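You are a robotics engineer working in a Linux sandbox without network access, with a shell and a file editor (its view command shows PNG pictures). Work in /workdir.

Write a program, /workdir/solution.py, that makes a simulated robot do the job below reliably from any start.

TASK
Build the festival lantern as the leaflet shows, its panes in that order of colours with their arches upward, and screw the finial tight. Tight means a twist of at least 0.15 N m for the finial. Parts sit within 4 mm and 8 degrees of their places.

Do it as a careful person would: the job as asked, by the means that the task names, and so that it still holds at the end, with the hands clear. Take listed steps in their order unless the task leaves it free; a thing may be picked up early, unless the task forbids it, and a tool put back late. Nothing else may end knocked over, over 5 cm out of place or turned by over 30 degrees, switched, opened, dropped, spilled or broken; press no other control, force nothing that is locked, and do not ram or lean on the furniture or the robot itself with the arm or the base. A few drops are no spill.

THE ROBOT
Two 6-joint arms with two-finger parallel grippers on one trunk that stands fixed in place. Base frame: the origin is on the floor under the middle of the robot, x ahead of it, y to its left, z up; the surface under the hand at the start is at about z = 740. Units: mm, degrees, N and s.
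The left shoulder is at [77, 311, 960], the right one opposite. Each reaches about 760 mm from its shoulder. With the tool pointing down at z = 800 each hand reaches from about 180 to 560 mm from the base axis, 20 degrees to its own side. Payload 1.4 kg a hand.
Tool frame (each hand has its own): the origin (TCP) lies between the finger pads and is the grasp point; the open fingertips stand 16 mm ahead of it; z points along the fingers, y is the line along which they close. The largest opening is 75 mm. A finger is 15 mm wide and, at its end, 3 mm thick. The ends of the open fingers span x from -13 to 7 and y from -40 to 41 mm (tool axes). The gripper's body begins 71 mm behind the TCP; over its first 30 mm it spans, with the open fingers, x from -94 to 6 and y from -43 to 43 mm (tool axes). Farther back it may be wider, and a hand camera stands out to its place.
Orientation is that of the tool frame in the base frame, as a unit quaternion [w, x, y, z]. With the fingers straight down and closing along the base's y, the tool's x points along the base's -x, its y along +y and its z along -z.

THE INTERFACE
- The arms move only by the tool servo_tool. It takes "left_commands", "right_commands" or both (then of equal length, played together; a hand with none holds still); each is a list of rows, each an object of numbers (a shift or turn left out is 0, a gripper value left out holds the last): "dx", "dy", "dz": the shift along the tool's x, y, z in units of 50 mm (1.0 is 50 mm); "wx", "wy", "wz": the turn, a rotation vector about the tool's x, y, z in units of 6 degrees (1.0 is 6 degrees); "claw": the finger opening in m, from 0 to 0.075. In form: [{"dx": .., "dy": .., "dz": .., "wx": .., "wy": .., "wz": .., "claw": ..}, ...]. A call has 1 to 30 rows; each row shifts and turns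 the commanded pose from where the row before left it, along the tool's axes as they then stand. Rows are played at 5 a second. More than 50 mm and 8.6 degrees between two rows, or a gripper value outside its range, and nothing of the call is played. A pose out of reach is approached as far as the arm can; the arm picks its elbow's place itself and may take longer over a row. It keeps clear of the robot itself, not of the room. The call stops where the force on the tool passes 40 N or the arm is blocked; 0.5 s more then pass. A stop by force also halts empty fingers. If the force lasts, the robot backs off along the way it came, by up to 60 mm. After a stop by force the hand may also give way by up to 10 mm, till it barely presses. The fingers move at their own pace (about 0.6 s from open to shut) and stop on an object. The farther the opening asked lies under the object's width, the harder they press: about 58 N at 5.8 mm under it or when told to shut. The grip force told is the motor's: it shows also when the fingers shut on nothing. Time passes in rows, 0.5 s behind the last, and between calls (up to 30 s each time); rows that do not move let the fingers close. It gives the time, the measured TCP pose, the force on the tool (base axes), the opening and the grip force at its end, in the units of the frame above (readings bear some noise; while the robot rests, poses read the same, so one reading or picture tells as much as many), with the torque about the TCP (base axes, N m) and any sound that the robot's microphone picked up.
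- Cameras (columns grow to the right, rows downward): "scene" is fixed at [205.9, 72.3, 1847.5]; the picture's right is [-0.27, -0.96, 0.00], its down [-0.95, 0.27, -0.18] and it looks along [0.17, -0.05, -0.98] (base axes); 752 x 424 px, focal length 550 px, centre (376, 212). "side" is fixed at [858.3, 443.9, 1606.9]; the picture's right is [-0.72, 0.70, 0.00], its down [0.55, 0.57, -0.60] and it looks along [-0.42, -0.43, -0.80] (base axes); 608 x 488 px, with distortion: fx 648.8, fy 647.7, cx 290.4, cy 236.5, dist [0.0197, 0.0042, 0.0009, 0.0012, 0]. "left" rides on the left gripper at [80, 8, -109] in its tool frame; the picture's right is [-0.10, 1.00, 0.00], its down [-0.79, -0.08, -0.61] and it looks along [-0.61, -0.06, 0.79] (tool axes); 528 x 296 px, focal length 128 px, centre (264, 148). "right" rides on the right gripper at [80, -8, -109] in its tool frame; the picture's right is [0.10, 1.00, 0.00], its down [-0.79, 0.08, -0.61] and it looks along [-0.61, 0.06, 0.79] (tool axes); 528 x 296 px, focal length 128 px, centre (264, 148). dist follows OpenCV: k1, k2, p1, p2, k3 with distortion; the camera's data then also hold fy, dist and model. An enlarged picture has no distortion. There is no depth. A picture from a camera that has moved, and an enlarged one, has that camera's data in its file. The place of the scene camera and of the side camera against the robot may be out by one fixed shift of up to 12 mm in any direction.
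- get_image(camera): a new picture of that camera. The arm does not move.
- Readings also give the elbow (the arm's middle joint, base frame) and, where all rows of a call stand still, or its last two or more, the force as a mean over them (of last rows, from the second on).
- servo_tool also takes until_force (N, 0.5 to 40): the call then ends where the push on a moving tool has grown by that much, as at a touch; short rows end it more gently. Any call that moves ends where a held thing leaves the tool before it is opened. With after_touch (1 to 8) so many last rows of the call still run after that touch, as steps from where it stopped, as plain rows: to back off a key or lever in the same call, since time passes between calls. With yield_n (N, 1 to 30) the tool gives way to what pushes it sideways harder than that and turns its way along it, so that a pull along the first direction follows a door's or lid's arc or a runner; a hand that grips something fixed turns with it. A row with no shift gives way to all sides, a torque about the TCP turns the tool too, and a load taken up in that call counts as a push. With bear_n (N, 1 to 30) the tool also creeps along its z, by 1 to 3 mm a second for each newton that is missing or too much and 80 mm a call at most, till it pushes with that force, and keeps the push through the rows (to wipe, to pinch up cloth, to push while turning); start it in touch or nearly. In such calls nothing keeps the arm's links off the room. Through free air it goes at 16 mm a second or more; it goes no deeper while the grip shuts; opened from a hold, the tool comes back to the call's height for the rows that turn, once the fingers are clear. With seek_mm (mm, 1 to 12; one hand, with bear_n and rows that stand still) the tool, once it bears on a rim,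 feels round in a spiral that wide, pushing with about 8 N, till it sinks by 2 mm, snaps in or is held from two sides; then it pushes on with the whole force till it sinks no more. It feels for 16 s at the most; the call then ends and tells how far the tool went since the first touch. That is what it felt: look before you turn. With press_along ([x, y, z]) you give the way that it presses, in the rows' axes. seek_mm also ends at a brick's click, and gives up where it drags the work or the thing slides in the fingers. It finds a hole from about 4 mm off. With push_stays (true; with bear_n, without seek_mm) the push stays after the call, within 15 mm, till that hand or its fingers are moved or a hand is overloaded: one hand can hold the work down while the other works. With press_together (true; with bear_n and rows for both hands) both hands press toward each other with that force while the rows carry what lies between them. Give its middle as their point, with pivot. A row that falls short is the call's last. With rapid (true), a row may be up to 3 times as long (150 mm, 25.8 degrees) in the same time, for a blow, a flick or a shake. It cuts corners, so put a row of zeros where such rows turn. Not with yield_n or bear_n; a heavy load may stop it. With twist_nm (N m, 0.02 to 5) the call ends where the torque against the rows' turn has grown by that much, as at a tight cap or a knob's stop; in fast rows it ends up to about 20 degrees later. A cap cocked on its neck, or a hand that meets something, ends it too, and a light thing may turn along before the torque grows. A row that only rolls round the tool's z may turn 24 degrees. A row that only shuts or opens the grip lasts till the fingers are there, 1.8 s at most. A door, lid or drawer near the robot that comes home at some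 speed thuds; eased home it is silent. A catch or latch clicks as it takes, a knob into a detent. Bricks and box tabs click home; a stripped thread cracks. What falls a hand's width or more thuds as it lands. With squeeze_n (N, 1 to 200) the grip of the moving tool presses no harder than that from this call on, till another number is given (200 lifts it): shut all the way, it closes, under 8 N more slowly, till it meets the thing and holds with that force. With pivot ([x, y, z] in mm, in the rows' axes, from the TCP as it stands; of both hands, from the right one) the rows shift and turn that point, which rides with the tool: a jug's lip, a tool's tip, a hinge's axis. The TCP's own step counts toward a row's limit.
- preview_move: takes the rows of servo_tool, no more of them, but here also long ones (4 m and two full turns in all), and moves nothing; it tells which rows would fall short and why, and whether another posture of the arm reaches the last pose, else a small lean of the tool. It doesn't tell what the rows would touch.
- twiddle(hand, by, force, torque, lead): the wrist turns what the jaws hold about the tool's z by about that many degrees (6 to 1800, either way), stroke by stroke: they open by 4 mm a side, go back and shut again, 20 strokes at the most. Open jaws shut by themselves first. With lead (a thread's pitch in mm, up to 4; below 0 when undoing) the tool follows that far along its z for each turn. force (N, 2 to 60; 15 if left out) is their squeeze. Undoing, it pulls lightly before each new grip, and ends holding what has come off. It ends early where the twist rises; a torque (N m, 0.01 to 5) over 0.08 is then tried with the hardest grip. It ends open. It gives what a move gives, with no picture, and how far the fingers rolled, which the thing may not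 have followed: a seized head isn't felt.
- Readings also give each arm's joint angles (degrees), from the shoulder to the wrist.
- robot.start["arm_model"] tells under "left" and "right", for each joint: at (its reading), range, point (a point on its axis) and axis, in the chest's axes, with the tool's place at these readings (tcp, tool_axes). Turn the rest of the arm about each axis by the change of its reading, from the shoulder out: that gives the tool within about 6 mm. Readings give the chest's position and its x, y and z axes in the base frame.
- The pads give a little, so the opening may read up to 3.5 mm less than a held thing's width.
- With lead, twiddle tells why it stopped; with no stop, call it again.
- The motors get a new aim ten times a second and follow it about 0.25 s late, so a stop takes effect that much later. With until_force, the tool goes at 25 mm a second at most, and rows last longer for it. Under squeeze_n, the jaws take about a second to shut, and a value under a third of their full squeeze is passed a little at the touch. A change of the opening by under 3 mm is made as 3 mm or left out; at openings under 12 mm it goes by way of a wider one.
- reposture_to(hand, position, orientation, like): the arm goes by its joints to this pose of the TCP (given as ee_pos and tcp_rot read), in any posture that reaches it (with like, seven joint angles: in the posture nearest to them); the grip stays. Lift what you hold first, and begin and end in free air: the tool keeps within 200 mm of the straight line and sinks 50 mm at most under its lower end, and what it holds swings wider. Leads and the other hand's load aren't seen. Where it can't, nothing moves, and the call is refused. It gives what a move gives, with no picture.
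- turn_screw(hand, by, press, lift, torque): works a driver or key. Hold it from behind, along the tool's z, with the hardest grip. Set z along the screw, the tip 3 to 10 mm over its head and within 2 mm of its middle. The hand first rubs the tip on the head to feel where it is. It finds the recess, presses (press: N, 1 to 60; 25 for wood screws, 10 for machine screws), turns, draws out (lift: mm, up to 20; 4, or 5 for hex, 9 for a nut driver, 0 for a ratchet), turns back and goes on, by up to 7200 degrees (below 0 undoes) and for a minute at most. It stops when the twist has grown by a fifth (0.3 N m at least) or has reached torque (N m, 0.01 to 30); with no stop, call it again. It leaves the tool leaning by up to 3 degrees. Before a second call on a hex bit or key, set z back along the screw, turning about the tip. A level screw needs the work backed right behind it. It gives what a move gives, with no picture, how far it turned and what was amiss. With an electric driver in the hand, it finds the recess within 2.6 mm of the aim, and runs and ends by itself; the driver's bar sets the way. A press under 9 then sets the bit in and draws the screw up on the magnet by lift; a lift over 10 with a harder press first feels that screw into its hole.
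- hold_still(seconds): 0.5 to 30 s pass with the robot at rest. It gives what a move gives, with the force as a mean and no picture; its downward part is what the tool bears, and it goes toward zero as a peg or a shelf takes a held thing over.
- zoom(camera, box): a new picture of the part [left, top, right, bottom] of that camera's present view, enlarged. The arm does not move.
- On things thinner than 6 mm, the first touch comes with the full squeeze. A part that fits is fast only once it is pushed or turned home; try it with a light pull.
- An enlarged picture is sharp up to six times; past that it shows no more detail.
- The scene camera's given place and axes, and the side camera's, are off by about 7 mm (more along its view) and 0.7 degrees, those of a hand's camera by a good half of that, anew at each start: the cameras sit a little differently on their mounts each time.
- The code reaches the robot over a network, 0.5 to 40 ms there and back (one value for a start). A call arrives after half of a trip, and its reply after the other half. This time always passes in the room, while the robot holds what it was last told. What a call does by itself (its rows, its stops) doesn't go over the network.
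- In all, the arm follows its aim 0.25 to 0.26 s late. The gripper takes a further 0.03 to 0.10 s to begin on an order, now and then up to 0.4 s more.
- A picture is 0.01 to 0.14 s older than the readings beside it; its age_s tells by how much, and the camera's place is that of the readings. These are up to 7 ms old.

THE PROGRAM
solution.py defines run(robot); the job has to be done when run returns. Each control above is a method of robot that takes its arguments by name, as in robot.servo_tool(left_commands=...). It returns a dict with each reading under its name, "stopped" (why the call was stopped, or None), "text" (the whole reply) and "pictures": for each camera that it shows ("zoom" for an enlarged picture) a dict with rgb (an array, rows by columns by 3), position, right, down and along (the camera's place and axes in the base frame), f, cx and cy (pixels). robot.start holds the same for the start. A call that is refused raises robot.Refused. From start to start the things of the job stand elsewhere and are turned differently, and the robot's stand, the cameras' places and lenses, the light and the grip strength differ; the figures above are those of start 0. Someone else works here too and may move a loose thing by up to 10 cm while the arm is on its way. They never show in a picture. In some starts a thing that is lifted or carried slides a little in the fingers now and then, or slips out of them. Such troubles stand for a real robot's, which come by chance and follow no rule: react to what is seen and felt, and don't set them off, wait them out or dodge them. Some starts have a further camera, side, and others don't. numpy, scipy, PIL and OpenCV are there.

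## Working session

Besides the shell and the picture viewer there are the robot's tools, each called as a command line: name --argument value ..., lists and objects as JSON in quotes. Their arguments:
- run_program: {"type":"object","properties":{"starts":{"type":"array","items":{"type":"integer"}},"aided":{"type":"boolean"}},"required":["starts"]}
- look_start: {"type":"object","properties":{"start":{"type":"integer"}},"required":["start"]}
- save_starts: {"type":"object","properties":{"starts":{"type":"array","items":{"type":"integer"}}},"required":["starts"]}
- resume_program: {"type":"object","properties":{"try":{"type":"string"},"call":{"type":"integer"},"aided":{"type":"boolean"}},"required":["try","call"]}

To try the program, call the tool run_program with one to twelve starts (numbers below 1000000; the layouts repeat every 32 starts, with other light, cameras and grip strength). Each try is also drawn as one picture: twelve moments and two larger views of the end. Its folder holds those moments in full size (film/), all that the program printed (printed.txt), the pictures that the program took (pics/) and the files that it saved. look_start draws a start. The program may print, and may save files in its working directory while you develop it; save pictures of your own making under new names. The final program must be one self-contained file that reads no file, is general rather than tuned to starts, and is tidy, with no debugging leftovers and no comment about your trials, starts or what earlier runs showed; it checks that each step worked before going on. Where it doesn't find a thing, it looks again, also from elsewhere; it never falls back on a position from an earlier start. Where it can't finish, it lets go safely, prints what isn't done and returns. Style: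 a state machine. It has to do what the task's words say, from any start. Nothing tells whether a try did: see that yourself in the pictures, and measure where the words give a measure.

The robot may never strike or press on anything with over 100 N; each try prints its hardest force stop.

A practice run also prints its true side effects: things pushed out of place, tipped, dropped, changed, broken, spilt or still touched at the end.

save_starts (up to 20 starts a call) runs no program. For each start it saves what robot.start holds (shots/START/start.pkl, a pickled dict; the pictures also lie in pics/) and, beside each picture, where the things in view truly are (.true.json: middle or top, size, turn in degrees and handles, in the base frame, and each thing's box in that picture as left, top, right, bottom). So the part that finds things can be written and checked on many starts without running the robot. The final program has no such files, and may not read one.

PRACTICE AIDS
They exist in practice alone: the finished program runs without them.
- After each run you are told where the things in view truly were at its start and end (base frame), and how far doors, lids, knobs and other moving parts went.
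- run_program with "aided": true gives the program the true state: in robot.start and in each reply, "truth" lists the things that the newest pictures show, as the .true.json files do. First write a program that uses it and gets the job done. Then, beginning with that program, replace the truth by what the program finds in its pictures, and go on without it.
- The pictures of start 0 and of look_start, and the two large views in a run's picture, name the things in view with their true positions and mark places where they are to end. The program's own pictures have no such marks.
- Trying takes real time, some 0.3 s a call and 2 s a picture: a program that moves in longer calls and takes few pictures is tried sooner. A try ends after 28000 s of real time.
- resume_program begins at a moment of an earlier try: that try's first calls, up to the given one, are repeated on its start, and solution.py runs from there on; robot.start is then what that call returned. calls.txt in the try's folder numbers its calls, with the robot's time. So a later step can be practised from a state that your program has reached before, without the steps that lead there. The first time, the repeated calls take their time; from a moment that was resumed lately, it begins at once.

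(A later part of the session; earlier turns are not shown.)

```bash
cd /workdir && wc -l src/*.py && cat build.sh && cat src/k_job.py
```

```text
    22 src/a_head.py
   120 src/b2_colours.py
   118 src/b_geom.py
   154 src/c_solids.py
   197 src/d_vision.py
    84 src/e_kit.py
    56 src/f_linkage.py
   400 src/g_find.py
   272 src/h_arm.py
    78 src/i_room.py
   436 src/j_plan.py
   773 src/k_job.py
  2710 total
#!/bin/bash
# build.sh [extra files | checkpoint.pkl]: dev build ; build.sh final : final build
cd /workdir
if [ "$1" = final ]; then cat $(ls src/*.py | LC_ALL=C sort) > solution.py; else
cat $(ls src/*.py | LC_ALL=C sort) devlog.py > solution.py
for f in "$@"; do case $f in *.pkl) echo "_CK = '$(base64 -w0 $f)'" >> solution.py;; *) cat $f >> solution.py;; esac; done
fi
python3 -m py_compile solution.py && wc -l solution.py


# ---------------------------------------------------------------------------- the job

class State(enum.Enum):
    (SURVEY, CHOOSE, EXAMINE, PLAN, FETCH, CARRY, FIT, RELEASE, CHECK, THREAD, TUG, REACH, REGRIP, RUN_DOWN, TIGHTEN,
     RECOVER, SEARCH, NUDGE, FINISH, GIVE_UP, END) = range(21)


@dataclasses.dataclass(eq=False)
class Step:
    """What the leaflet asks for at one spot, and the part that sits there."""
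    name: str
    spot: Spot
    part: Part = None
    delays: int = 0     # how often it has been left for later

    @property
    def turn(self):
        """Sorts the steps as the leaflet does, and among pillars or panes puts those last that have been left."""
        kind = 'pane' if self.name in PANE_COLOURS else self.name
        return ('holder', 'candle', 'pillar', 'pane', 'ring', 'dome', 'bead', 'finial').index(kind), self.delays


def leaflet(room, shoulder):
    """The steps in the leaflet's order. Among pillars and among panes, those farthest from a shoulder come first."""
    def far_first(steps):
        return sorted(steps, key=lambda step: -norm(step.spot.T[:2, 3] - shoulder[:2]))

    base, kit = room.base, {part.name: part for part in room.parts}
    pillars = [Step('pillar', Spot(pose(polar(SOCKET_RADIUS, angle, FLOOR_Z)), 12, 0.2, base)) for angle in range(30, 360, 60)]
    panes = [Step(PANE_COLOURS[angle // 60 % 3], Spot(spun(angle, polar(SLOT_RADIUS, angle, FLOOR_Z)), 12, 0.4, base,
                                                      [[15 * UP, polar(aside, angle, 19)] for aside in (18, -18)]))
             for angle in range(0, 360, 60)]
    return [Step('holder', Spot(pose(FLOOR_Z * UP), 4.4, 0.5, base)),
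            Step('candle', Spot(pose(8 * UP), 8, 0.5, kit['holder'])),
            *far_first(pillars), *far_first(panes),
            Step('ring', Spot(pose(106 * UP), 16, 1.5, base)),
            Step('dome', Spot(pose(5 * UP), 7, 1.2, kit['ring'])),
            Step('bead', Spot(pose(68 * UP), 22, 0.4, kit['dome'])),
            Step('finial', Spot(pose(88.6 * UP), 0, 0.3, kit['dome']))]


class Job:
    LOOSE = ('dome', 'ring', 'candle', 'holder', 'bead', 'finial')
    PATIENCE = 14   # how many setbacks one step may have
    SEATED = 82.5   # the finial's height on the dome when it is down on the bead
    TIGHT = 0.24    # N m: what the leaflet asks for, and a share for the joints' friction
    LIGHT_PUSH, FIRM_PUSH = 6.0, 22.0   # N: they keep the dome from turning along with the finial
    LOOSE_HOLD = 3.0    # N: in this squeeze a pane can swing upright between the pads
    SEEMING_LEAN = 0.007    # how far an upright pillar seems to lean toward the camera right over it
    SEAT_PUSH = 2.0     # N: it keeps a pillar down in its socket while the fingers let go

    def __init__(self, robot):
        self.robot = robot
        self.arms = [Arm(robot, side) for side in ('left', 'right')]
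        self.overhead = Eye(robot, 'scene')
        self.room = self.steps = self.step = self.part = None
        self.arm = self.witness = None          # the arm that works, and the other one if it looks on
        self.take = self.put = self.asides = None
        self.doubtful, self.blanks = [], []     # parts that have to be looked for, and places where one was not found
        self.setbacks = self.misfits = self.progress = 0
        self.hold = self.ends = None            # how the hand holds the finial, and how far it can swing round it
        self.angle, self.trim, self.heights, self.dragged = 0.0, np.zeros(3), [], False

    def run(self, state=State.SURVEY):
        last_resort = {State.GIVE_UP: State.FINISH, State.FINISH: State.END}
        while state is not State.END:
            if self.setbacks > self.PATIENCE and state not in last_resort:
                state = State.GIVE_UP
            try:
                state = getattr(self, state.name.lower())()
            except (Setback, self.robot.Refused, ArithmeticError, ValueError) as setback:
                print(f'Setback: {setback}')
                self.setbacks += 1
                state = last_resort.get(state, State.RECOVER)

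    # looking

    def scene(self, *without):
        return self.room.scene(*without) + [body for arm in self.arms for body in (arm.tool, arm.eye.body)]

    def onlookers(self, arm, point):
        """The arms whose cameras have a near view of a point: this one, and the other if it watches the lantern."""
        return [arm] + [self.witness] * (self.witness not in (None, arm) and norm(point[:2]) < 130)

    def observe(self, arm, focus, radius, parts=None, coarse=False, wobble=1.0):
        """Looks through the hands' cameras, and corrects the poses of the hands and of some parts."""
        parts, base = parts or {}, self.room.base
        doubt, scene, onlookers = arm.doubt(wobble), self.scene(), self.onlookers(arm, focus)
        marks = self.room.fixtures + [part for part in self.room.parts if part.steady and part not in parts]
        views = [arm.eye.look()] + [each.eye.zoom(focus, radius) for each in onlookers]
        pixels = math.sqrt(np.trace(doubt[:3, :3])) + 3 * math.sqrt(np.trace(doubt[3:, 3:]))
        Match(views[:1], scene, {arm.tool: doubt}, [each for each in (24, 16, 10, 6) if each < 3 * pixels] + [4], marks)
        if coarse:
            Match(views[1:], scene, parts, [20, 14, 9], list(parts), 4.0)
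        match = Match(views[:1], scene, {base: [1, 1, 0.01, 0.01, 0.01, 1]}, [4], [base])
        if match.support()[1] < 0.6 and sum(len(edges.index) for edges in match.edges) > 10:
            blame(views[0], scene, marks, {base: [15, 15, 0.01, 0.01, 0.01, 8], arm.tool: [5, 5, 5, 1, 1, 1]})
        free = {arm.tool: doubt, base: [0.5, 0.5, 0.01, 0.01, 0.01, 0.3], **parts}
        free.update({each.tool: [0.2, 0.2, 0.2, 0.04, 0.04, 0.04] for each in onlookers[1:]})
        match = Match(views, scene, free, [7, 5, 4], marks + list(parts))
        arm.learn(arm.tool.T, match.doubt(arm.tool))
        return views, match

    def calibrate(self, arm):
        """Finds where a hand's camera sits, from the fingertips, and gets a first idea of the arm's faults."""
        for place, tilt, swing in (((370, 200, 960), 25, 0), ((400, 130, 930), 35, 25), ((380, 200, 920), 15, -20)):
            elsewhere = RANDOM.uniform(-12, 12, 3) * min(self.setbacks, 4)
            self.travel(arm, self.posture(arm, place + elsewhere, tilt, swing), 50)
            if arm.ready or arm.find_fingertips():
                self.observe(arm, np.zeros(3), 110)
        if not arm.ready:
            raise Setback(f'the {arm.side} camera does not show the fingers')

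    def sight(self, part, shift):
        """Looks at a resting part that may be off by so much."""
        if part.steady:
            doubt = part.doubt((0.25, 0.25, 0.1), 0.6, about=np.zeros(3))
        elif part.perched:
            doubt = part.doubt((shift, shift, 0.4), 0.6, 1.5)
        else:
            doubt = part.doubt((shift, shift, 0.25), 0.15, 2 * shift)
        views, match = self.observe(self.arm, part.centre, part.radius + 22 + 3 * shift, {part: doubt}, shift >= 3)
        others = self.scene(part)
        if belied(part, views[1], others) if part.steady else not borne_out(part, match, views[1:], others):
            raise Setback(f'the {part.name} is not where it was')

    def watch(self, wobble=1.0):
        """Looks at the part in the hand, and at what it goes onto. Gives its shift from its seat."""
        arm, part, bearer, before = self.arm, self.part, self.put.spot.parent, self.part.T
        onlookers, near = self.onlookers(arm, part.centre), norm(part.world[:3, 3] - self.put.seat[:3, 3]) < 60
        parts = {part: part.doubt_in_hand(1.2 * len(onlookers))}
        while isinstance(bearer, Part) and near:
            parts[bearer] = bearer.doubt((0.7, 0.7, 0.1), 0.1)
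            bearer = bearer.parent
        _, match = self.observe(arm, part.world[:3, 3], max(40, 0.8 * part.radius + 15), parts, wobble=wobble)
        if not arm.grips(self.put.grip.width, np.inf):
            raise Setback(f'the {part.name} has left the fingers')
        faint = part.name == 'bead' or (self.put.grip.width < 10 and len(onlookers) == 1)   # white on white, or edge on
        if not faint and (match.support(part)[1] < 0.6 or part.slide_from(before) > 2):
            views = [each.eye.zoom(part.centre, part.radius + 25) for each in onlookers]
            if not find_in_hand(views, part, self.scene(part), before):
                part.T = before
                if near and (self.put.spot.mouth or self.put.spot.parent):
                    self.misfits += 1
                    raise Setback(f'the {part.name} is not to be seen in the hand')
            if part.slide_from(before) > 7:
                raise Setback(f'the {part.name} has slid in the fingers')
        return part.world[:3, 3] - self.put.seat[:3, 3]

    def lift(self):
        """How high the highest point of the held part's foot is over its seat."""
        height = self.watch(2)[2]
        return height + self.part.half_width * norm(np.cross(self.part.world[:3, 2], self.put.seat[:3, 2]))

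    def take_stock(self, view):
        """Notes the parts that a view does not show where they ought to be, as far as a hand can still get at them."""
        roofed = any(step.part for step in self.steps if step.name == 'ring')
        for part in self.room.parts:
            covered = (roofed and part.parent) or any(other.parent is part for other in self.room.parts)
            if not covered and part not in self.doubtful + [self.part] and belied(part, view, self.scene(part)):
                self.doubtful.append(part)

    def overview(self):
        """Enlarged pictures of the table from above, with the arms out of the way."""
        for arm in self.arms:
            self.park(arm)
        self.overhead.look()
        middles = (-40, 230), (-40, -60), (-40, -350), (190, -350), (190, 150), (-40, -560)
        return [self.overhead.zoom((x, y, 20), 215) for x, y in middles]

    def vantages(self):
        """Further sets of pictures of the table, from the hands' cameras in one place after another."""
        for arm, place in itertools.product(self.arms[::-1], ((430, 130, 1020), (450, 400, 1000), (300, 150, 1020))):
            self.employ(arm)
            self.travel(arm, self.posture(arm, place, 15), 75)
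            self.observe(arm, np.zeros(3), 110, wobble=3)
            x, y, _ = arm.eye.body.world[:3, 3]
            yield [arm.eye.zoom((x + ahead, y + aside, 0), 130) for ahead in (20, 220) for aside in (-110, 110)]

    def locate(self, part, overview):
        """Searches the whole table for a part."""
        ruled_out = [a for a, b in itertools.combinations(self.blanks, 2) if norm(a - b) < 15]
        for views in itertools.chain([overview], self.vantages()):
            if find_part(views, part, self.scene(part), ruled_out):
                return
        self.blanks = []
        self.setbacks += 4
        raise Setback(f'the {part.name} is not to be seen')

    # moving

    def posture(self, arm, place, tilt, swing=0):
        """The joint angles for a place in the robot's frame (on the arm's own side), with the hand tilted outward."""
        place = np.multiply(place, [1, arm.outward, 1])
        rotation = turn([0, 0, heading(place - arm.linkage.root) - swing * arm.outward]) @ DOWN @ turn([0, -tilt, 0])
        return arm.linkage.solve(pose(place, rotation)) + arm.faults[:6]

    def partner(self, arm):
        return self.arms[arm is self.arms[0]]

    def travel(self, arm, joints, gap=None):
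        way = route(self.room, arm, joints, arm.gap if gap is None else max(gap, arm.gap))
        if arm is self.arm and self.witness and arm.distance(way, self.witness) < ELBOW_ROOM:
            self.park(self.witness)
        arm.follow(way, gap)

    def park(self, arm):
        joints = self.posture(arm, (190, 500, 1000), 0)
        if arm is self.witness:
            self.witness = None
        if np.abs(joints - arm.joints).max() > 6:
            self.travel(arm, joints)

    def employ(self, arm):
        """Makes an arm the one that works."""
        for each in self.arms:
            if not each.ready:
                self.park(self.partner(each))
                self.calibrate(each)
        if arm is not self.arm:
            self.park(self.partner(arm))
            self.arm, self.witness = arm, None

    def post_witness(self):
        """Brings the other hand's camera to where it sees the work from the side."""
        other = self.partner(self.arm)
        joints = None if self.witness else lookout(self.room, other, self.arm)
        if joints is not None:
            self.travel(other, joints, 75)
            for wobble in (3, 1):
                self.observe(other, np.zeros(3), 110, wobble=wobble)
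            self.witness = other

    def bring(self, shift, free=True, push=0.0):
        """Moves the held part to a shift from its seat. The hand turns only where that is worth it."""
        arm, goal = self.arm, shifted(self.put.seat, shift)
        turned = goal @ inverse(self.part.T)
        if not free or apart(goal, self.part.world)[1] < 0.8 or arm.line(turned, 4)[1]:
            turned = shifted(arm.tool.T, (goal - self.part.world)[:3, 3])
        arm.glide(turned, 4, free, push)

    def steer(self, shift, within):
        """Brings the held part to a shift from its seat, and corrects it by sight."""
        off = np.zeros(3)
        for k in range(7):
            self.bring(shift + 0.3 * off * (k > 1))
            off = self.watch(2) - shift
            if norm(off[:2]) < within and abs(off[2]) < 2:
                break

    def restance(self, stance, spot, grip=None):
        stance = Planner(self.room, self.arms, self.part, True).stance(stance.arm, grip or stance.grip, spot)
        if not stance:
            raise Setback(f'the hand has no room for the {self.part.name}')
        return stance

    def source(self, part):
        """The spot that a part is taken from."""
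        for spot in (step.spot for step in self.steps if step.name == part.name):
            if norm(part.world[:3, 3] - spot.world[:3, 3]) < spot.mouth + 5:
                return Spot(part.world, spot.mouth, ways=spot.ways if spot.slot else None)
        standing = part.name in PANE_COLOURS + ('pillar',) and part.world[2, 2] > 0.9
< truncated lines 287-458 >
...       part.attach(arm.tool)
        part.T = part.pinched(part.T, inverse(grip.T))
        arm.load, part.perched = part, False
        start = arm.tool.T
        for shift in take.way:
            arm.glide(shifted(start, shift), 5, shift is take.way[-1])
        self.watch()
        return State.CARRY

    def carry(self):
        put = self.put = self.restance(self.put, self.put.spot, self.holding())
        self.travel(self.arm, self.arm.joints_for(shifted(put.tool, put.way[-1])))
        if put.spot.parent:
            self.post_witness()
        self.watch()
        return State.FIT

    def fit(self):
        put, mouth = self.put, self.put.spot.mouth
        trial, leans = max(mouth - 4, 0), put.home.any()
        if put.spot.slot:
            self.steer(put.way[-1], 1.0)
        for _ in range(6):
            aside = next(self.asides) if mouth else 0
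            sight = unit((self.part.world - self.arm.eye.body.world)[:3, 3] * [1, 1, 0])
            self.steer(put.way[0] + aside * sight, 0.9 if put.spot.parent or mouth else 3)
            if not mouth:
                break
            if leans:
                self.arm.shut(self.LOOSE_HOLD)
            self.bring(trial * UP + aside * sight, False)
            if self.lift() < (trial + mouth) / 2 + 0.4:
                break
        else:
            self.misfits += 1
            raise Setback(f'the {self.part.name} does not go in')
        if leans:
            self.bring(put.home + 5 * UP, False)
        if self.part.name == 'pillar' and mouth:
            self.bring(-0.7 * UP, False, self.SEAT_PUSH)
        else:
            self.bring(put.home - 1.8 * UP * (put.seat[2, 3] < 50), False)
        if mouth and not leans and self.lift() > 2.8:
            self.misfits += 1
            raise Setback(f'the {self.part.name} does not go home')
        return State.RELEASE

    def straighten(self):
        """Stands a seated pillar upright, for one that is let go leaning rocks and may jump from its socket."""
        arm, part, seat = self.arm, self.part, self.put.seat[:3, 3]
        for k in range(7):
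            held = carry(part.world, 70 * UP)
            part.attach(None)
            part.T = pose(seat, swing_onto(part.T[:3, 2], held - seat) @ part.T[:3, :3])
            self.observe(arm, part.centre, part.radius + 10, {part: part.doubt((0.25, 0.25, 0.15), 2, 0.1, np.zeros(3))}, wobble=2)
            away = unit((seat - arm.eye.body.world[:3, 3]) * [1, 1, 0])
            axis, rotation = unit(part.T[:3, 2] + self.SEEMING_LEAN * away), part.T[:3, :3]
            part.attach(arm.tool)
            if angle_between(axis, UP) < 0.4 + 0.07 * k:
                break
            arm.glide(pose(seat - 0.7 * UP, swing_onto(axis, UP) @ rotation) @ inverse(part.T), 4, False, self.SEAT_PUSH)

    def sway(self):
        """How far the roof stands off the middle of the base."""
        ring = next(part for part in self.room.parts if part.name == 'ring')
        return (ring.world - self.room.base.world)[:3, 3] * [1, 1, 0]

    def unsway(self):
        """Moves the hand till it no longer holds the roof aside, which makes the pillars lean."""
        for _ in range(5):
            if norm(self.sway()) < 1.8:
                break
            self.arm.glide(shifted(self.arm.tool.T, -self.sway()), 4, False)
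            self.watch(2) if self.arm.load else self.watch_roof()

    def release(self):
        arm, part, put = self.arm, self.part, self.put
        if part.name == 'finial' and put.spot is self.step.spot:
            return State.THREAD
        if part.name == 'pillar' and put.spot.mouth:
            self.straighten()
        if put.seat[2, 3] > 50:
            self.unsway()
        arm.load = None
        part.attach(None)
        part.T = put.spot.nearest(part)
        arm.open(put.opening)
        arm.withdraw(put.back)
        return State.CHECK

    def check(self):
        part, spot = self.part, self.put.spot
        self.setbacks += 0.5 * (spot is not self.step.spot)
        if not spot.mouth:
            return State.EXAMINE
        views, match = self.observe(self.arm, part.centre, part.radius + 20, {part: part.doubt((1, 1, 2), 4)}, wobble=3)
        if not (borne_out(part, match, views[1:], self.scene(part)) and spot.holds(part)):
            part.T = spot.world
            self.take_stock(views[0])
            raise Setback(f'the {part.name} does not sit in its place')
        self.book(spot)
        return State.CHOOSE

    def stroke(self, angles, push=0.0, free=False):
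        """Swings the hand through these angles about the lantern's axis, ending with this push."""
        centre = self.room.base.world[:3, 3] * [1, 1, 0] + self.part.world[2, 3] * UP + self.trim
        way = self.arm.joints_for(np.array([spun(angle, centre) @ self.hold for angle in angles]))
        self.arm.follow(list(way), free=free, push=push)
        self.angle = angles[-1]

    def swing(self, goal, push=0.0, free=False):
        self.stroke(np.linspace(self.angle, goal, math.ceil(abs(goal - self.angle) / 6 + 0.01) + 1)[1:], push, free)

    def watch_roof(self):
        """Looks at the finial on its stud, and at how the roof is swayed and twisted. Tells whether the finial shows."""
        finial = self.part
        dome, ring = finial.parent, finial.parent.parent
        finial.T = pose(finial.T[2, 3] * UP)
        parts = {finial: finial.doubt((0.3, 0.3, 0.8), 0.5), dome: dome.doubt((0.4, 0.4, 0.1), 0.1),
                 ring: ring.doubt((1.2, 1.2, 0.1), 0.1, 2.5)}
        return self.observe(self.arm, finial.world[:3, 3] - 15 * UP, 60, parts, wobble=2)[1].shows(finial)

    def centre_roof(self):
        """Looks, and trims the hand's way so that it does not hold the roof aside."""
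        self.watch_roof()
        self.trim = self.trim - 0.6 * self.sway()

    def twist(self):
        """How far the roof is turned against the base."""
        return wrap(heading(self.part.parent.parent.T[:3, 0]), 60)

    def ease(self):
        """Lets the roof come back to the middle and square, takes the push off and opens the fingers."""
        for _ in range(6):
            if self.twist() > -2.5:
                break
            self.swing(self.angle + min(5, -self.twist()), self.arm.push)
            self.centre_roof()
        self.trim = np.zeros(3)
        for _ in range(4):
            self.stroke([self.angle] * math.ceil(self.arm.push / 3 + 1))
            self.centre_roof()
            if norm(self.sway()) < 2.2:
                break
        self.arm.open(STROKE_OPENING)
        self.trim = np.zeros(3)

    def thread(self):
        """Starts the thread, in the grip that has brought the finial."""
        arm, part, dome = self.arm, self.part, self.put.spot.parent
        self.park(self.partner(arm))
        self.hold = pose(rotation=swing_onto(part.world[:3, 2], UP) @ part.world[:3, :3]) @ inverse(part.T)
        self.angle, self.trim = 0.0, (dome.world - self.room.base.world)[:3, 3] * [1, 1, 0]
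        low, high = swing_range(self.room, arm, self.put.seat[:3, 3], self.hold, self.LIGHT_PUSH)
        self.stroke([0, 0], self.LIGHT_PUSH / 2)
        self.swing(np.clip(low + 60, 0, high), self.LIGHT_PUSH / 2)
        self.swing(low, self.LIGHT_PUSH)
        self.stroke([low] * 2)
        return State.TUG

    def tug(self):
        """Tries with a light pull whether the finial has caught the thread, for then the dome comes along."""
        arm, part, dome = self.arm, self.part, self.put.spot.parent
        self.post_witness()
        self.observe(arm, dome.centre, 70, {dome: dome.doubt((2, 2, 0.1), 0.1), part: part.doubt_in_hand(1.5)}, wobble=3)
        start, seated = arm.tool.T, dome.T
        for pull in (5, 9):
            arm.glide(shifted(start, pull * UP), 4, False)
            self.observe(arm, dome.centre, 70, {dome: dome.doubt((1, 1, 3), 1)}, True, 2)
            rise, dome.T = dome.T[2, 3] - seated[2, 3], seated
            if rise > 0.4 * pull:
                break
        else:
            self.hold, self.misfits = None, self.misfits + 1
            raise Setback('the finial has not caught the thread')
        arm.glide(start, 4, False)
        arm.load, self.heights, self.dragged = None, [], False
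        part.attach(dome)
        self.watch_roof()
        self.unsway()
        arm.open(STROKE_OPENING)
        return State.REACH

    def reach(self):
        """Brings the hand that has the longest stroke to the finial."""
        self.step_back()
        arms = [self.arm, self.partner(self.arm)]
        arm, self.hold, *self.ends = best_strokes(self.room, arms, self.part.world[:3, 3], self.FIRM_PUSH)
        self.employ(arm)
        self.park(self.partner(arm))
        self.angle, self.trim = 0.0, np.zeros(3)
        T = pose(self.part.world[:3, 3]) @ self.hold
        self.travel(arm, arm.joints_for(shifted(T, 36 * unit(0.5 * UP - T[:3, 2]))), STROKE_OPENING)
        self.observe(arm, self.part.centre, 60, wobble=3)
        if not self.watch_roof():
            self.part.attach(None)
            raise Setback('the finial is not on its stud')
        arm.glide(pose(self.part.world[:3, 3]) @ self.hold)
        return State.REGRIP

    def step_back(self):
        """Takes the open hand away from the finial."""
        T = self.arm.tool.T
        if norm(T[:3, 3] - self.part.centre) < 30:
            self.arm.withdraw(32 * unit(0.5 * UP - T[:3, 2]))

    def regrip(self):
        arm, part = self.arm, self.part
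        if len(self.heights) > 50:
            return State.GIVE_UP
        self.swing(self.ends[1], free=True)
        for _ in range(4):
            if not self.watch_roof():
                raise Setback('the finial is not to be seen')
            goal = spun(self.angle, part.world[:3, 3]) @ self.hold
            if apart(arm.tool.T, goal)[0] < 1.8:
                break
            arm.glide(goal)
        self.heights.append(part.T[2, 3])
        down = self.dragged and np.mean(self.heights[-2:]) < self.SEATED + 1.5
        stalled = len(self.heights) > 7 and np.mean(self.heights[-7:-4]) - np.mean(self.heights[-3:]) < 0.4
        arm.shut(45 if down or stalled else 25)
        if not arm.grips(self.put.grip.width):
            raise Setback('the fingers have missed the finial')
        return State.TIGHTEN if down or stalled else State.RUN_DOWN

    def run_down(self):
        self.stroke([self.angle] * 2, self.LIGHT_PUSH)
        self.swing(self.ends[0], self.LIGHT_PUSH)
        self.centre_roof()
        self.dragged = self.twist() < -2
        self.ease()
        return State.REGRIP

    def tighten(self):
        arm, torques = self.arm, [0.0]
        for push in np.linspace(0, self.FIRM_PUSH, 4)[1:]:
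            self.stroke([self.angle] * 3, push)
            self.centre_roof()
        while self.angle > self.ends[0] and min(torques[-2:]) < self.TIGHT:
            self.swing(max(self.angle - (12 if torques[-1] < 0.15 else 6), self.ends[0]), self.FIRM_PUSH)
            self.centre_roof()
            torques.append(arm.twist_about(self.part.world[:3, 3]) * (self.twist() < -1.5))
        self.ease()
        if min(torques[-2:]) < self.TIGHT:
            return State.REGRIP
        print(f'The finial is tight: {np.mean(torques[-2:]):.2f} N m.')
        self.step_back()
        self.step.part = self.part
        return State.CHOOSE

    def recover(self):
        arm, part = self.arm, self.part
        if not self.steps:
            return State.SURVEY
        if not arm or not part:
            return State.CHOOSE
        self.room.mishaps.append(arm.tool.T)
        if self.witness and arm.stopped == 'out of reach':
            self.park(self.witness)
        if part.name == 'finial' and part.rides_on(self.room.base):
            arm.follow([arm.joints] * 4, free=False)
            arm.open(STROKE_OPENING)
            return State.REACH
        if arm.load and not arm.grips(self.put.grip.width, np.inf):
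            arm.load = self.hold = None
            part.attach(None)
            self.robot.hold_still(seconds=2)
            seats = [each.seat for each in (self.put, self.take) if norm((part.T - each.seat)[:2, 3]) < 12]
            part.T = seats[0] if seats else part.resting(part.centre, part.T[:3, :3])
            return State.EXAMINE if seats else State.SEARCH
        if not arm.load:
            return State.EXAMINE
        if self.hold is not None:
            return State.TUG
        off = part.world[:3, 3] - self.put.seat[:3, 3]
        if norm(off[:2]) < 10 + norm(self.put.home) and off[2] < self.put.way[-1][2]:
            start = shifted(arm.tool.T, -off[2] * UP)
            with contextlib.suppress(Setback):
                for shift in self.put.way:
                    arm.glide(shifted(start, shift), 5, False)
        if self.put.home.any():
            arm.shut(self.put.grip.squeeze)
        return State.PLAN

    def search(self):
        """Looks for the part all over the table."""
        self.locate(self.part, self.overview())
        return State.EXAMINE

    def nudge(self):
        """Pushes a part that no hand can take to where one can."""
        part = self.part
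        nudge = None if part.steady else Planner(self.room, self.arms, part).best_nudge()
        if not nudge:
            raise Setback(f'no hand can bring the {part.name} to its place')
        arm, start, shift, outcome = nudge
        back = 32 * unit(UP - start[:3, 2])
        self.employ(arm)
        arm.shut(15)
        self.travel(arm, arm.joints_for(shifted(start, back)))
        self.sight(part, 1.5)
        arm.glide(shifted(start, 4 * UP))
        self.observe(arm, part.centre, part.radius + 25)
        arm.glide(start, 4, False)
        arm.glide(shifted(start, shift), 5, False)
        part.T = outcome
        arm.withdraw(back - 5 * unit(shift))
        self.setbacks += 1
        return State.EXAMINE

    def give_up(self):
        """Sets down what the hand holds."""
        arm = self.arm
        if arm and arm.load:
            planner = Planner(self.room, self.arms, self.part)
            put = next(filter(None, (planner.stance(arm, self.holding(), rest) for rest in planner.rests())), None)
            with contextlib.suppress(Setback):
                if put:
                    self.travel(arm, arm.joints_for(shifted(put.tool, put.way[-1])))
            arm.play([shifted(arm.aim, -10 * k * UP) for k in range(1, 30)], until_force=6)
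            arm.load = None
            self.part.attach(None)
        if arm:
            arm.open(min(arm.gap + 14, 75))
            arm.withdraw(30 * unit(UP - arm.tool.T[:3, 2]))
        return State.FINISH

    def finish(self):
        missing = [step.name for step in self.steps if step.part is None] if self.steps else ['the whole lantern']
        print('Not done: ' + ', '.join(missing) if missing else 'The lantern is built.')
        for arm in self.arms:
            self.park(arm)
        return State.END


def run(robot):
    Job(robot).run()
```

```bash
cd /workdir && sed -n 255,465p src/k_job.py
```

```text
        if not stance:
            raise Setback(f'the hand has no room for the {self.part.name}')
        return stance

    def source(self, part):
        """The spot that a part is taken from."""
        for spot in (step.spot for step in self.steps if step.name == part.name):
            if norm(part.world[:3, 3] - spot.world[:3, 3]) < spot.mouth + 5:
                return Spot(part.world, spot.mouth, ways=spot.ways if spot.slot else None)
        standing = part.name in PANE_COLOURS + ('pillar',) and part.world[2, 2] > 0.9
        return Spot(part.world, 12 * standing, swivels=part.name == 'pillar' and abs(part.world[2, 2]) < 0.5)

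    def holding(self):
        """The grip as it truly is."""
        return dataclasses.replace(self.put.grip, T=inverse(self.part.T))

    def book(self, spot):
        """Notes that the part sits at a spot."""
        part = self.part
        part.T = spot.nearest(part)
        doubt = part.doubt((spot.play, spot.play, 0.1), 2 if part.name in PANE_COLOURS else 0.15, 1, np.zeros(3))
        views, _ = self.observe(self.arm, part.centre, part.radius + 20, {part: doubt})
        part.steady, part.known, part.perched = True, True, False
        part.attach(spot.parent)
        for step in self.steps:
            if step.spot is spot:
                step.part = part
        self.take_stock(views[0])

    def unbook(self, part):
        """Notes that it is no longer sure where a part is."""
        part.attach(None)
        part.steady = part.known = False
        for step in self.steps:
            if step.part is part:
                step.part = None

    def open_spots(self, part):
        """The spots in the lantern and the stands that would take a part."""
        return [step.spot for step in self.steps if step.name == part.name and not step.part] + free_stands(self.room, part)

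    # the states

    def survey(self):
        eye, seen = self.overhead, self.overhead.body.T
        eye.body.T = inverse(find_board(eye.look(), 749)) @ seen
        self.settle_board(seen)
        views = self.overview()
        Match([eye.wide], self.room.scene(), {eye.body: [25, 25, 25, 1.5, 1.5, 1.5]}, [14, 8, 5])
        Match(views, self.room.scene(), {eye.body: [10, 10, 10, 0.6, 0.6, 0.6]}, [6, 4])
        self.settle_board(seen)
        for T in PANE_STANDS:
            panes = [Part(colour, T, True) for colour in PANE_COLOURS]
            self.room.parts.append(max(panes, key=lambda pane: evidence(views[:1], pane, self.room.fixtures)[0]))
        loose = [Part(name) for name in self.LOOSE]
        for part in loose:
            if find_part(views, part, self.scene()):
                self.room.parts.append(part)
        for part in loose:
            if part not in self.room.parts:
                self.locate(part, [])
                self.room.parts.append(part)
        self.steps = leaflet(self.room, carry(self.arms[0].foot, self.arms[0].linkage.root))
        return State.CHOOSE

    def settle_board(self, seen):
        board = seen @ inverse(self.overhead.body.T)
        board = spun(heading(board[:3, 0]), board[:3, 3])
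        self.room = Room(board, find_leaflet(self.overhead.wide))
        self.room.parts = [Part('pillar', T, True) for T in PILLAR_STANDS]
        for arm in self.arms:
            arm.board = board
            arm.locate()

    def choose(self):
        if self.doubtful:
            self.part = self.doubtful.pop(0)
            return State.EXAMINE
        done = sum(step.part is not None for step in self.steps)
        if done > self.progress:
            self.progress, self.setbacks = done, max(0, self.setbacks - 5)
        step = min((step for step in self.steps if step.part is None), key=lambda step: step.turn, default=None)
        if step is not self.step:
            self.step, self.part, self.take, self.misfits = step, None, None, 0
            self.asides, self.room.mishaps = itertools.cycle((0, 0, 1.2, -1.2, 2.2, -2.2)), []
        return State.PLAN if step else State.FINISH

    def examine(self):
        """Works out from two sides how the part lies."""
        part, views = self.part, []
        self.unbook(part)
        place = part.centre
        arms = sorted(self.arms, key=lambda arm: norm(carry(arm.foot, arm.linkage.root) - place) - 70 * (arm is self.arm))
        arm, posts = max(((arm, viewpoints(self.room, arm, part)) for arm in arms), key=lambda pair: len(pair[1]))
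        self.employ(arm)
        for joints in sorted(posts, key=lambda joints: np.abs(joints - arm.joints).max()):
            self.travel(arm, joints)
            wide, near, *_ = self.observe(arm, place, part.radius + 32, wobble=2)[0]
            self.take_stock(wide)
            views.append(near.kept())
        spots = [spot for spot in self.open_spots(part) if norm(carry(spot.world, part.middle) - place) < 45]
        if not (views and find_near(views, part, self.room.scene(part), spots)):
            self.blanks.append(place)
            self.setbacks += 1
            return State.SEARCH
        part.known, self.blanks = True, []
        for spot in spots:
            if spot.holds(part):
                self.book(spot)
        if part.name == self.step.name == 'finial' and norm((part.world - self.step.spot.world)[:3, 3] * [2, 2, 1]) < 9:
            part.attach(self.step.spot.parent)
            return State.REACH
        return State.CHOOSE

    def plan(self):
        goal = self.step.spot
        if self.arm and self.arm.load:
            held = dataclasses.replace(self.put, grip=self.holding(), cost=0.0)
            _, _, put = Planner(self.room, self.arms, self.part, True).next_move([held], goal, self.misfits < 2)
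            if not put:
                raise Setback(f'the {self.part.name} cannot be put anywhere as it is held')
            self.put = put
            return State.CARRY
        used = [step.part for step in self.steps]
        parts = sorted((part for part in self.room.parts if part.name == self.step.name and part not in used),
                       key=lambda part: part.known + part.steady * (1000 + part.T[0, 3] + 0.1 * part.T[1, 3]))
        if not parts[0].known:
            self.part = parts[0]
            return State.EXAMINE
        best = (np.inf, None, None)
        for k, part in enumerate(part for part in parts if part.known):
            if best[1] and (k > 1 or not self.part.steady):
                break
            for part.T in part.guises():
                planner = Planner(self.room, self.arms, part)
                move = planner.next_move(planner.takes(self.source(part)), goal)
                if move[0] < best[0] - 1:
                    best, self.part, guise = move, part, part.T
        if best[0] > 3 * DETOUR:
            self.step.delays += 1
            if self.step.delays == 1:
                return State.CHOOSE
            for twin in self.steps:     # a slot that both hands reach can pass its pane on and be filled again
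                if twin.name == self.step.name in PANE_COLOURS and twin.part and not twin.delays:
                    planner = Planner(self.room, self.arms, twin.part)
                    move = planner.link(planner.takes(self.source(twin.part)), goal, best[0] - DETOUR)
                    if move[1]:
                        best, self.part, guise = move, twin.part, twin.part.T
        if not best[1]:
            self.part = parts[0]
            return State.NUDGE
        _, self.take, self.put = best
        self.part.T, self.misfits = guise, 0
        return State.FETCH

    def fetch(self):
        arm, part, grip, self.hold = self.take.arm, self.part, self.take.grip, None
        self.employ(arm)
        near = arm.joints_for(shifted(self.take.tool, self.take.back))
        above = raised(arm, near, 40)
        self.travel(arm, near if above is None else above, self.take.opening)
        self.sight(part, 5 if part.steady else 3)
        take = self.take = self.restance(self.take, self.source(part))
        self.travel(arm, arm.joints_for(shifted(take.tool, take.back)))
        hold = take.offset @ grip.T
        self.sight(part, 1.5)
        for _ in range(6):
            arm.glide(part.world @ hold)
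            self.sight(part, 1)
            off = to_step(inverse(part.world @ hold) @ arm.tool.T)
            if abs(off[1]) < 0.8 and norm(off[:3]) < 1.8:
                break
        if grip.scrape:
            arm.glide(shifted(part.world @ hold, -2.5 * UP), 4, False)
        arm.shut(grip.squeeze)
        if not arm.grips(grip.width):
            arm.open(take.opening)
            arm.withdraw(take.back)
            raise Setback(f'the fingers have missed the {part.name}')
        self.unbook(part)
        part.T = part.T @ take.offset
        part.attach(arm.tool)
        part.T = part.pinched(part.T, inverse(grip.T))
        arm.load, part.perched = part, False
        start = arm.tool.T
        for shift in take.way:
            arm.glide(shifted(start, shift), 5, shift is take.way[-1])
        self.watch()
        return State.CARRY

    def carry(self):
        put = self.put = self.restance(self.put, self.put.spot, self.holding())
        self.travel(self.arm, self.arm.joints_for(shifted(put.tool, put.way[-1])))
        if put.spot.parent:
            self.post_witness()
        self.watch()
        return State.FIT

    def fit(self):
        put, mouth = self.put, self.put.spot.mouth
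        trial, leans = max(mouth - 4, 0), put.home.any()
        if put.spot.slot:
            self.steer(put.way[-1], 1.0)
        for _ in range(6):
            aside = next(self.asides) if mouth else 0
            sight = unit((self.part.world - self.arm.eye.body.world)[:3, 3] * [1, 1, 0])
            self.steer(put.way[0] + aside * sight, 0.9 if put.spot.parent or mouth else 3)
            if not mouth:
                break
            if leans:
                self.arm.shut(self.LOOSE_HOLD)
```

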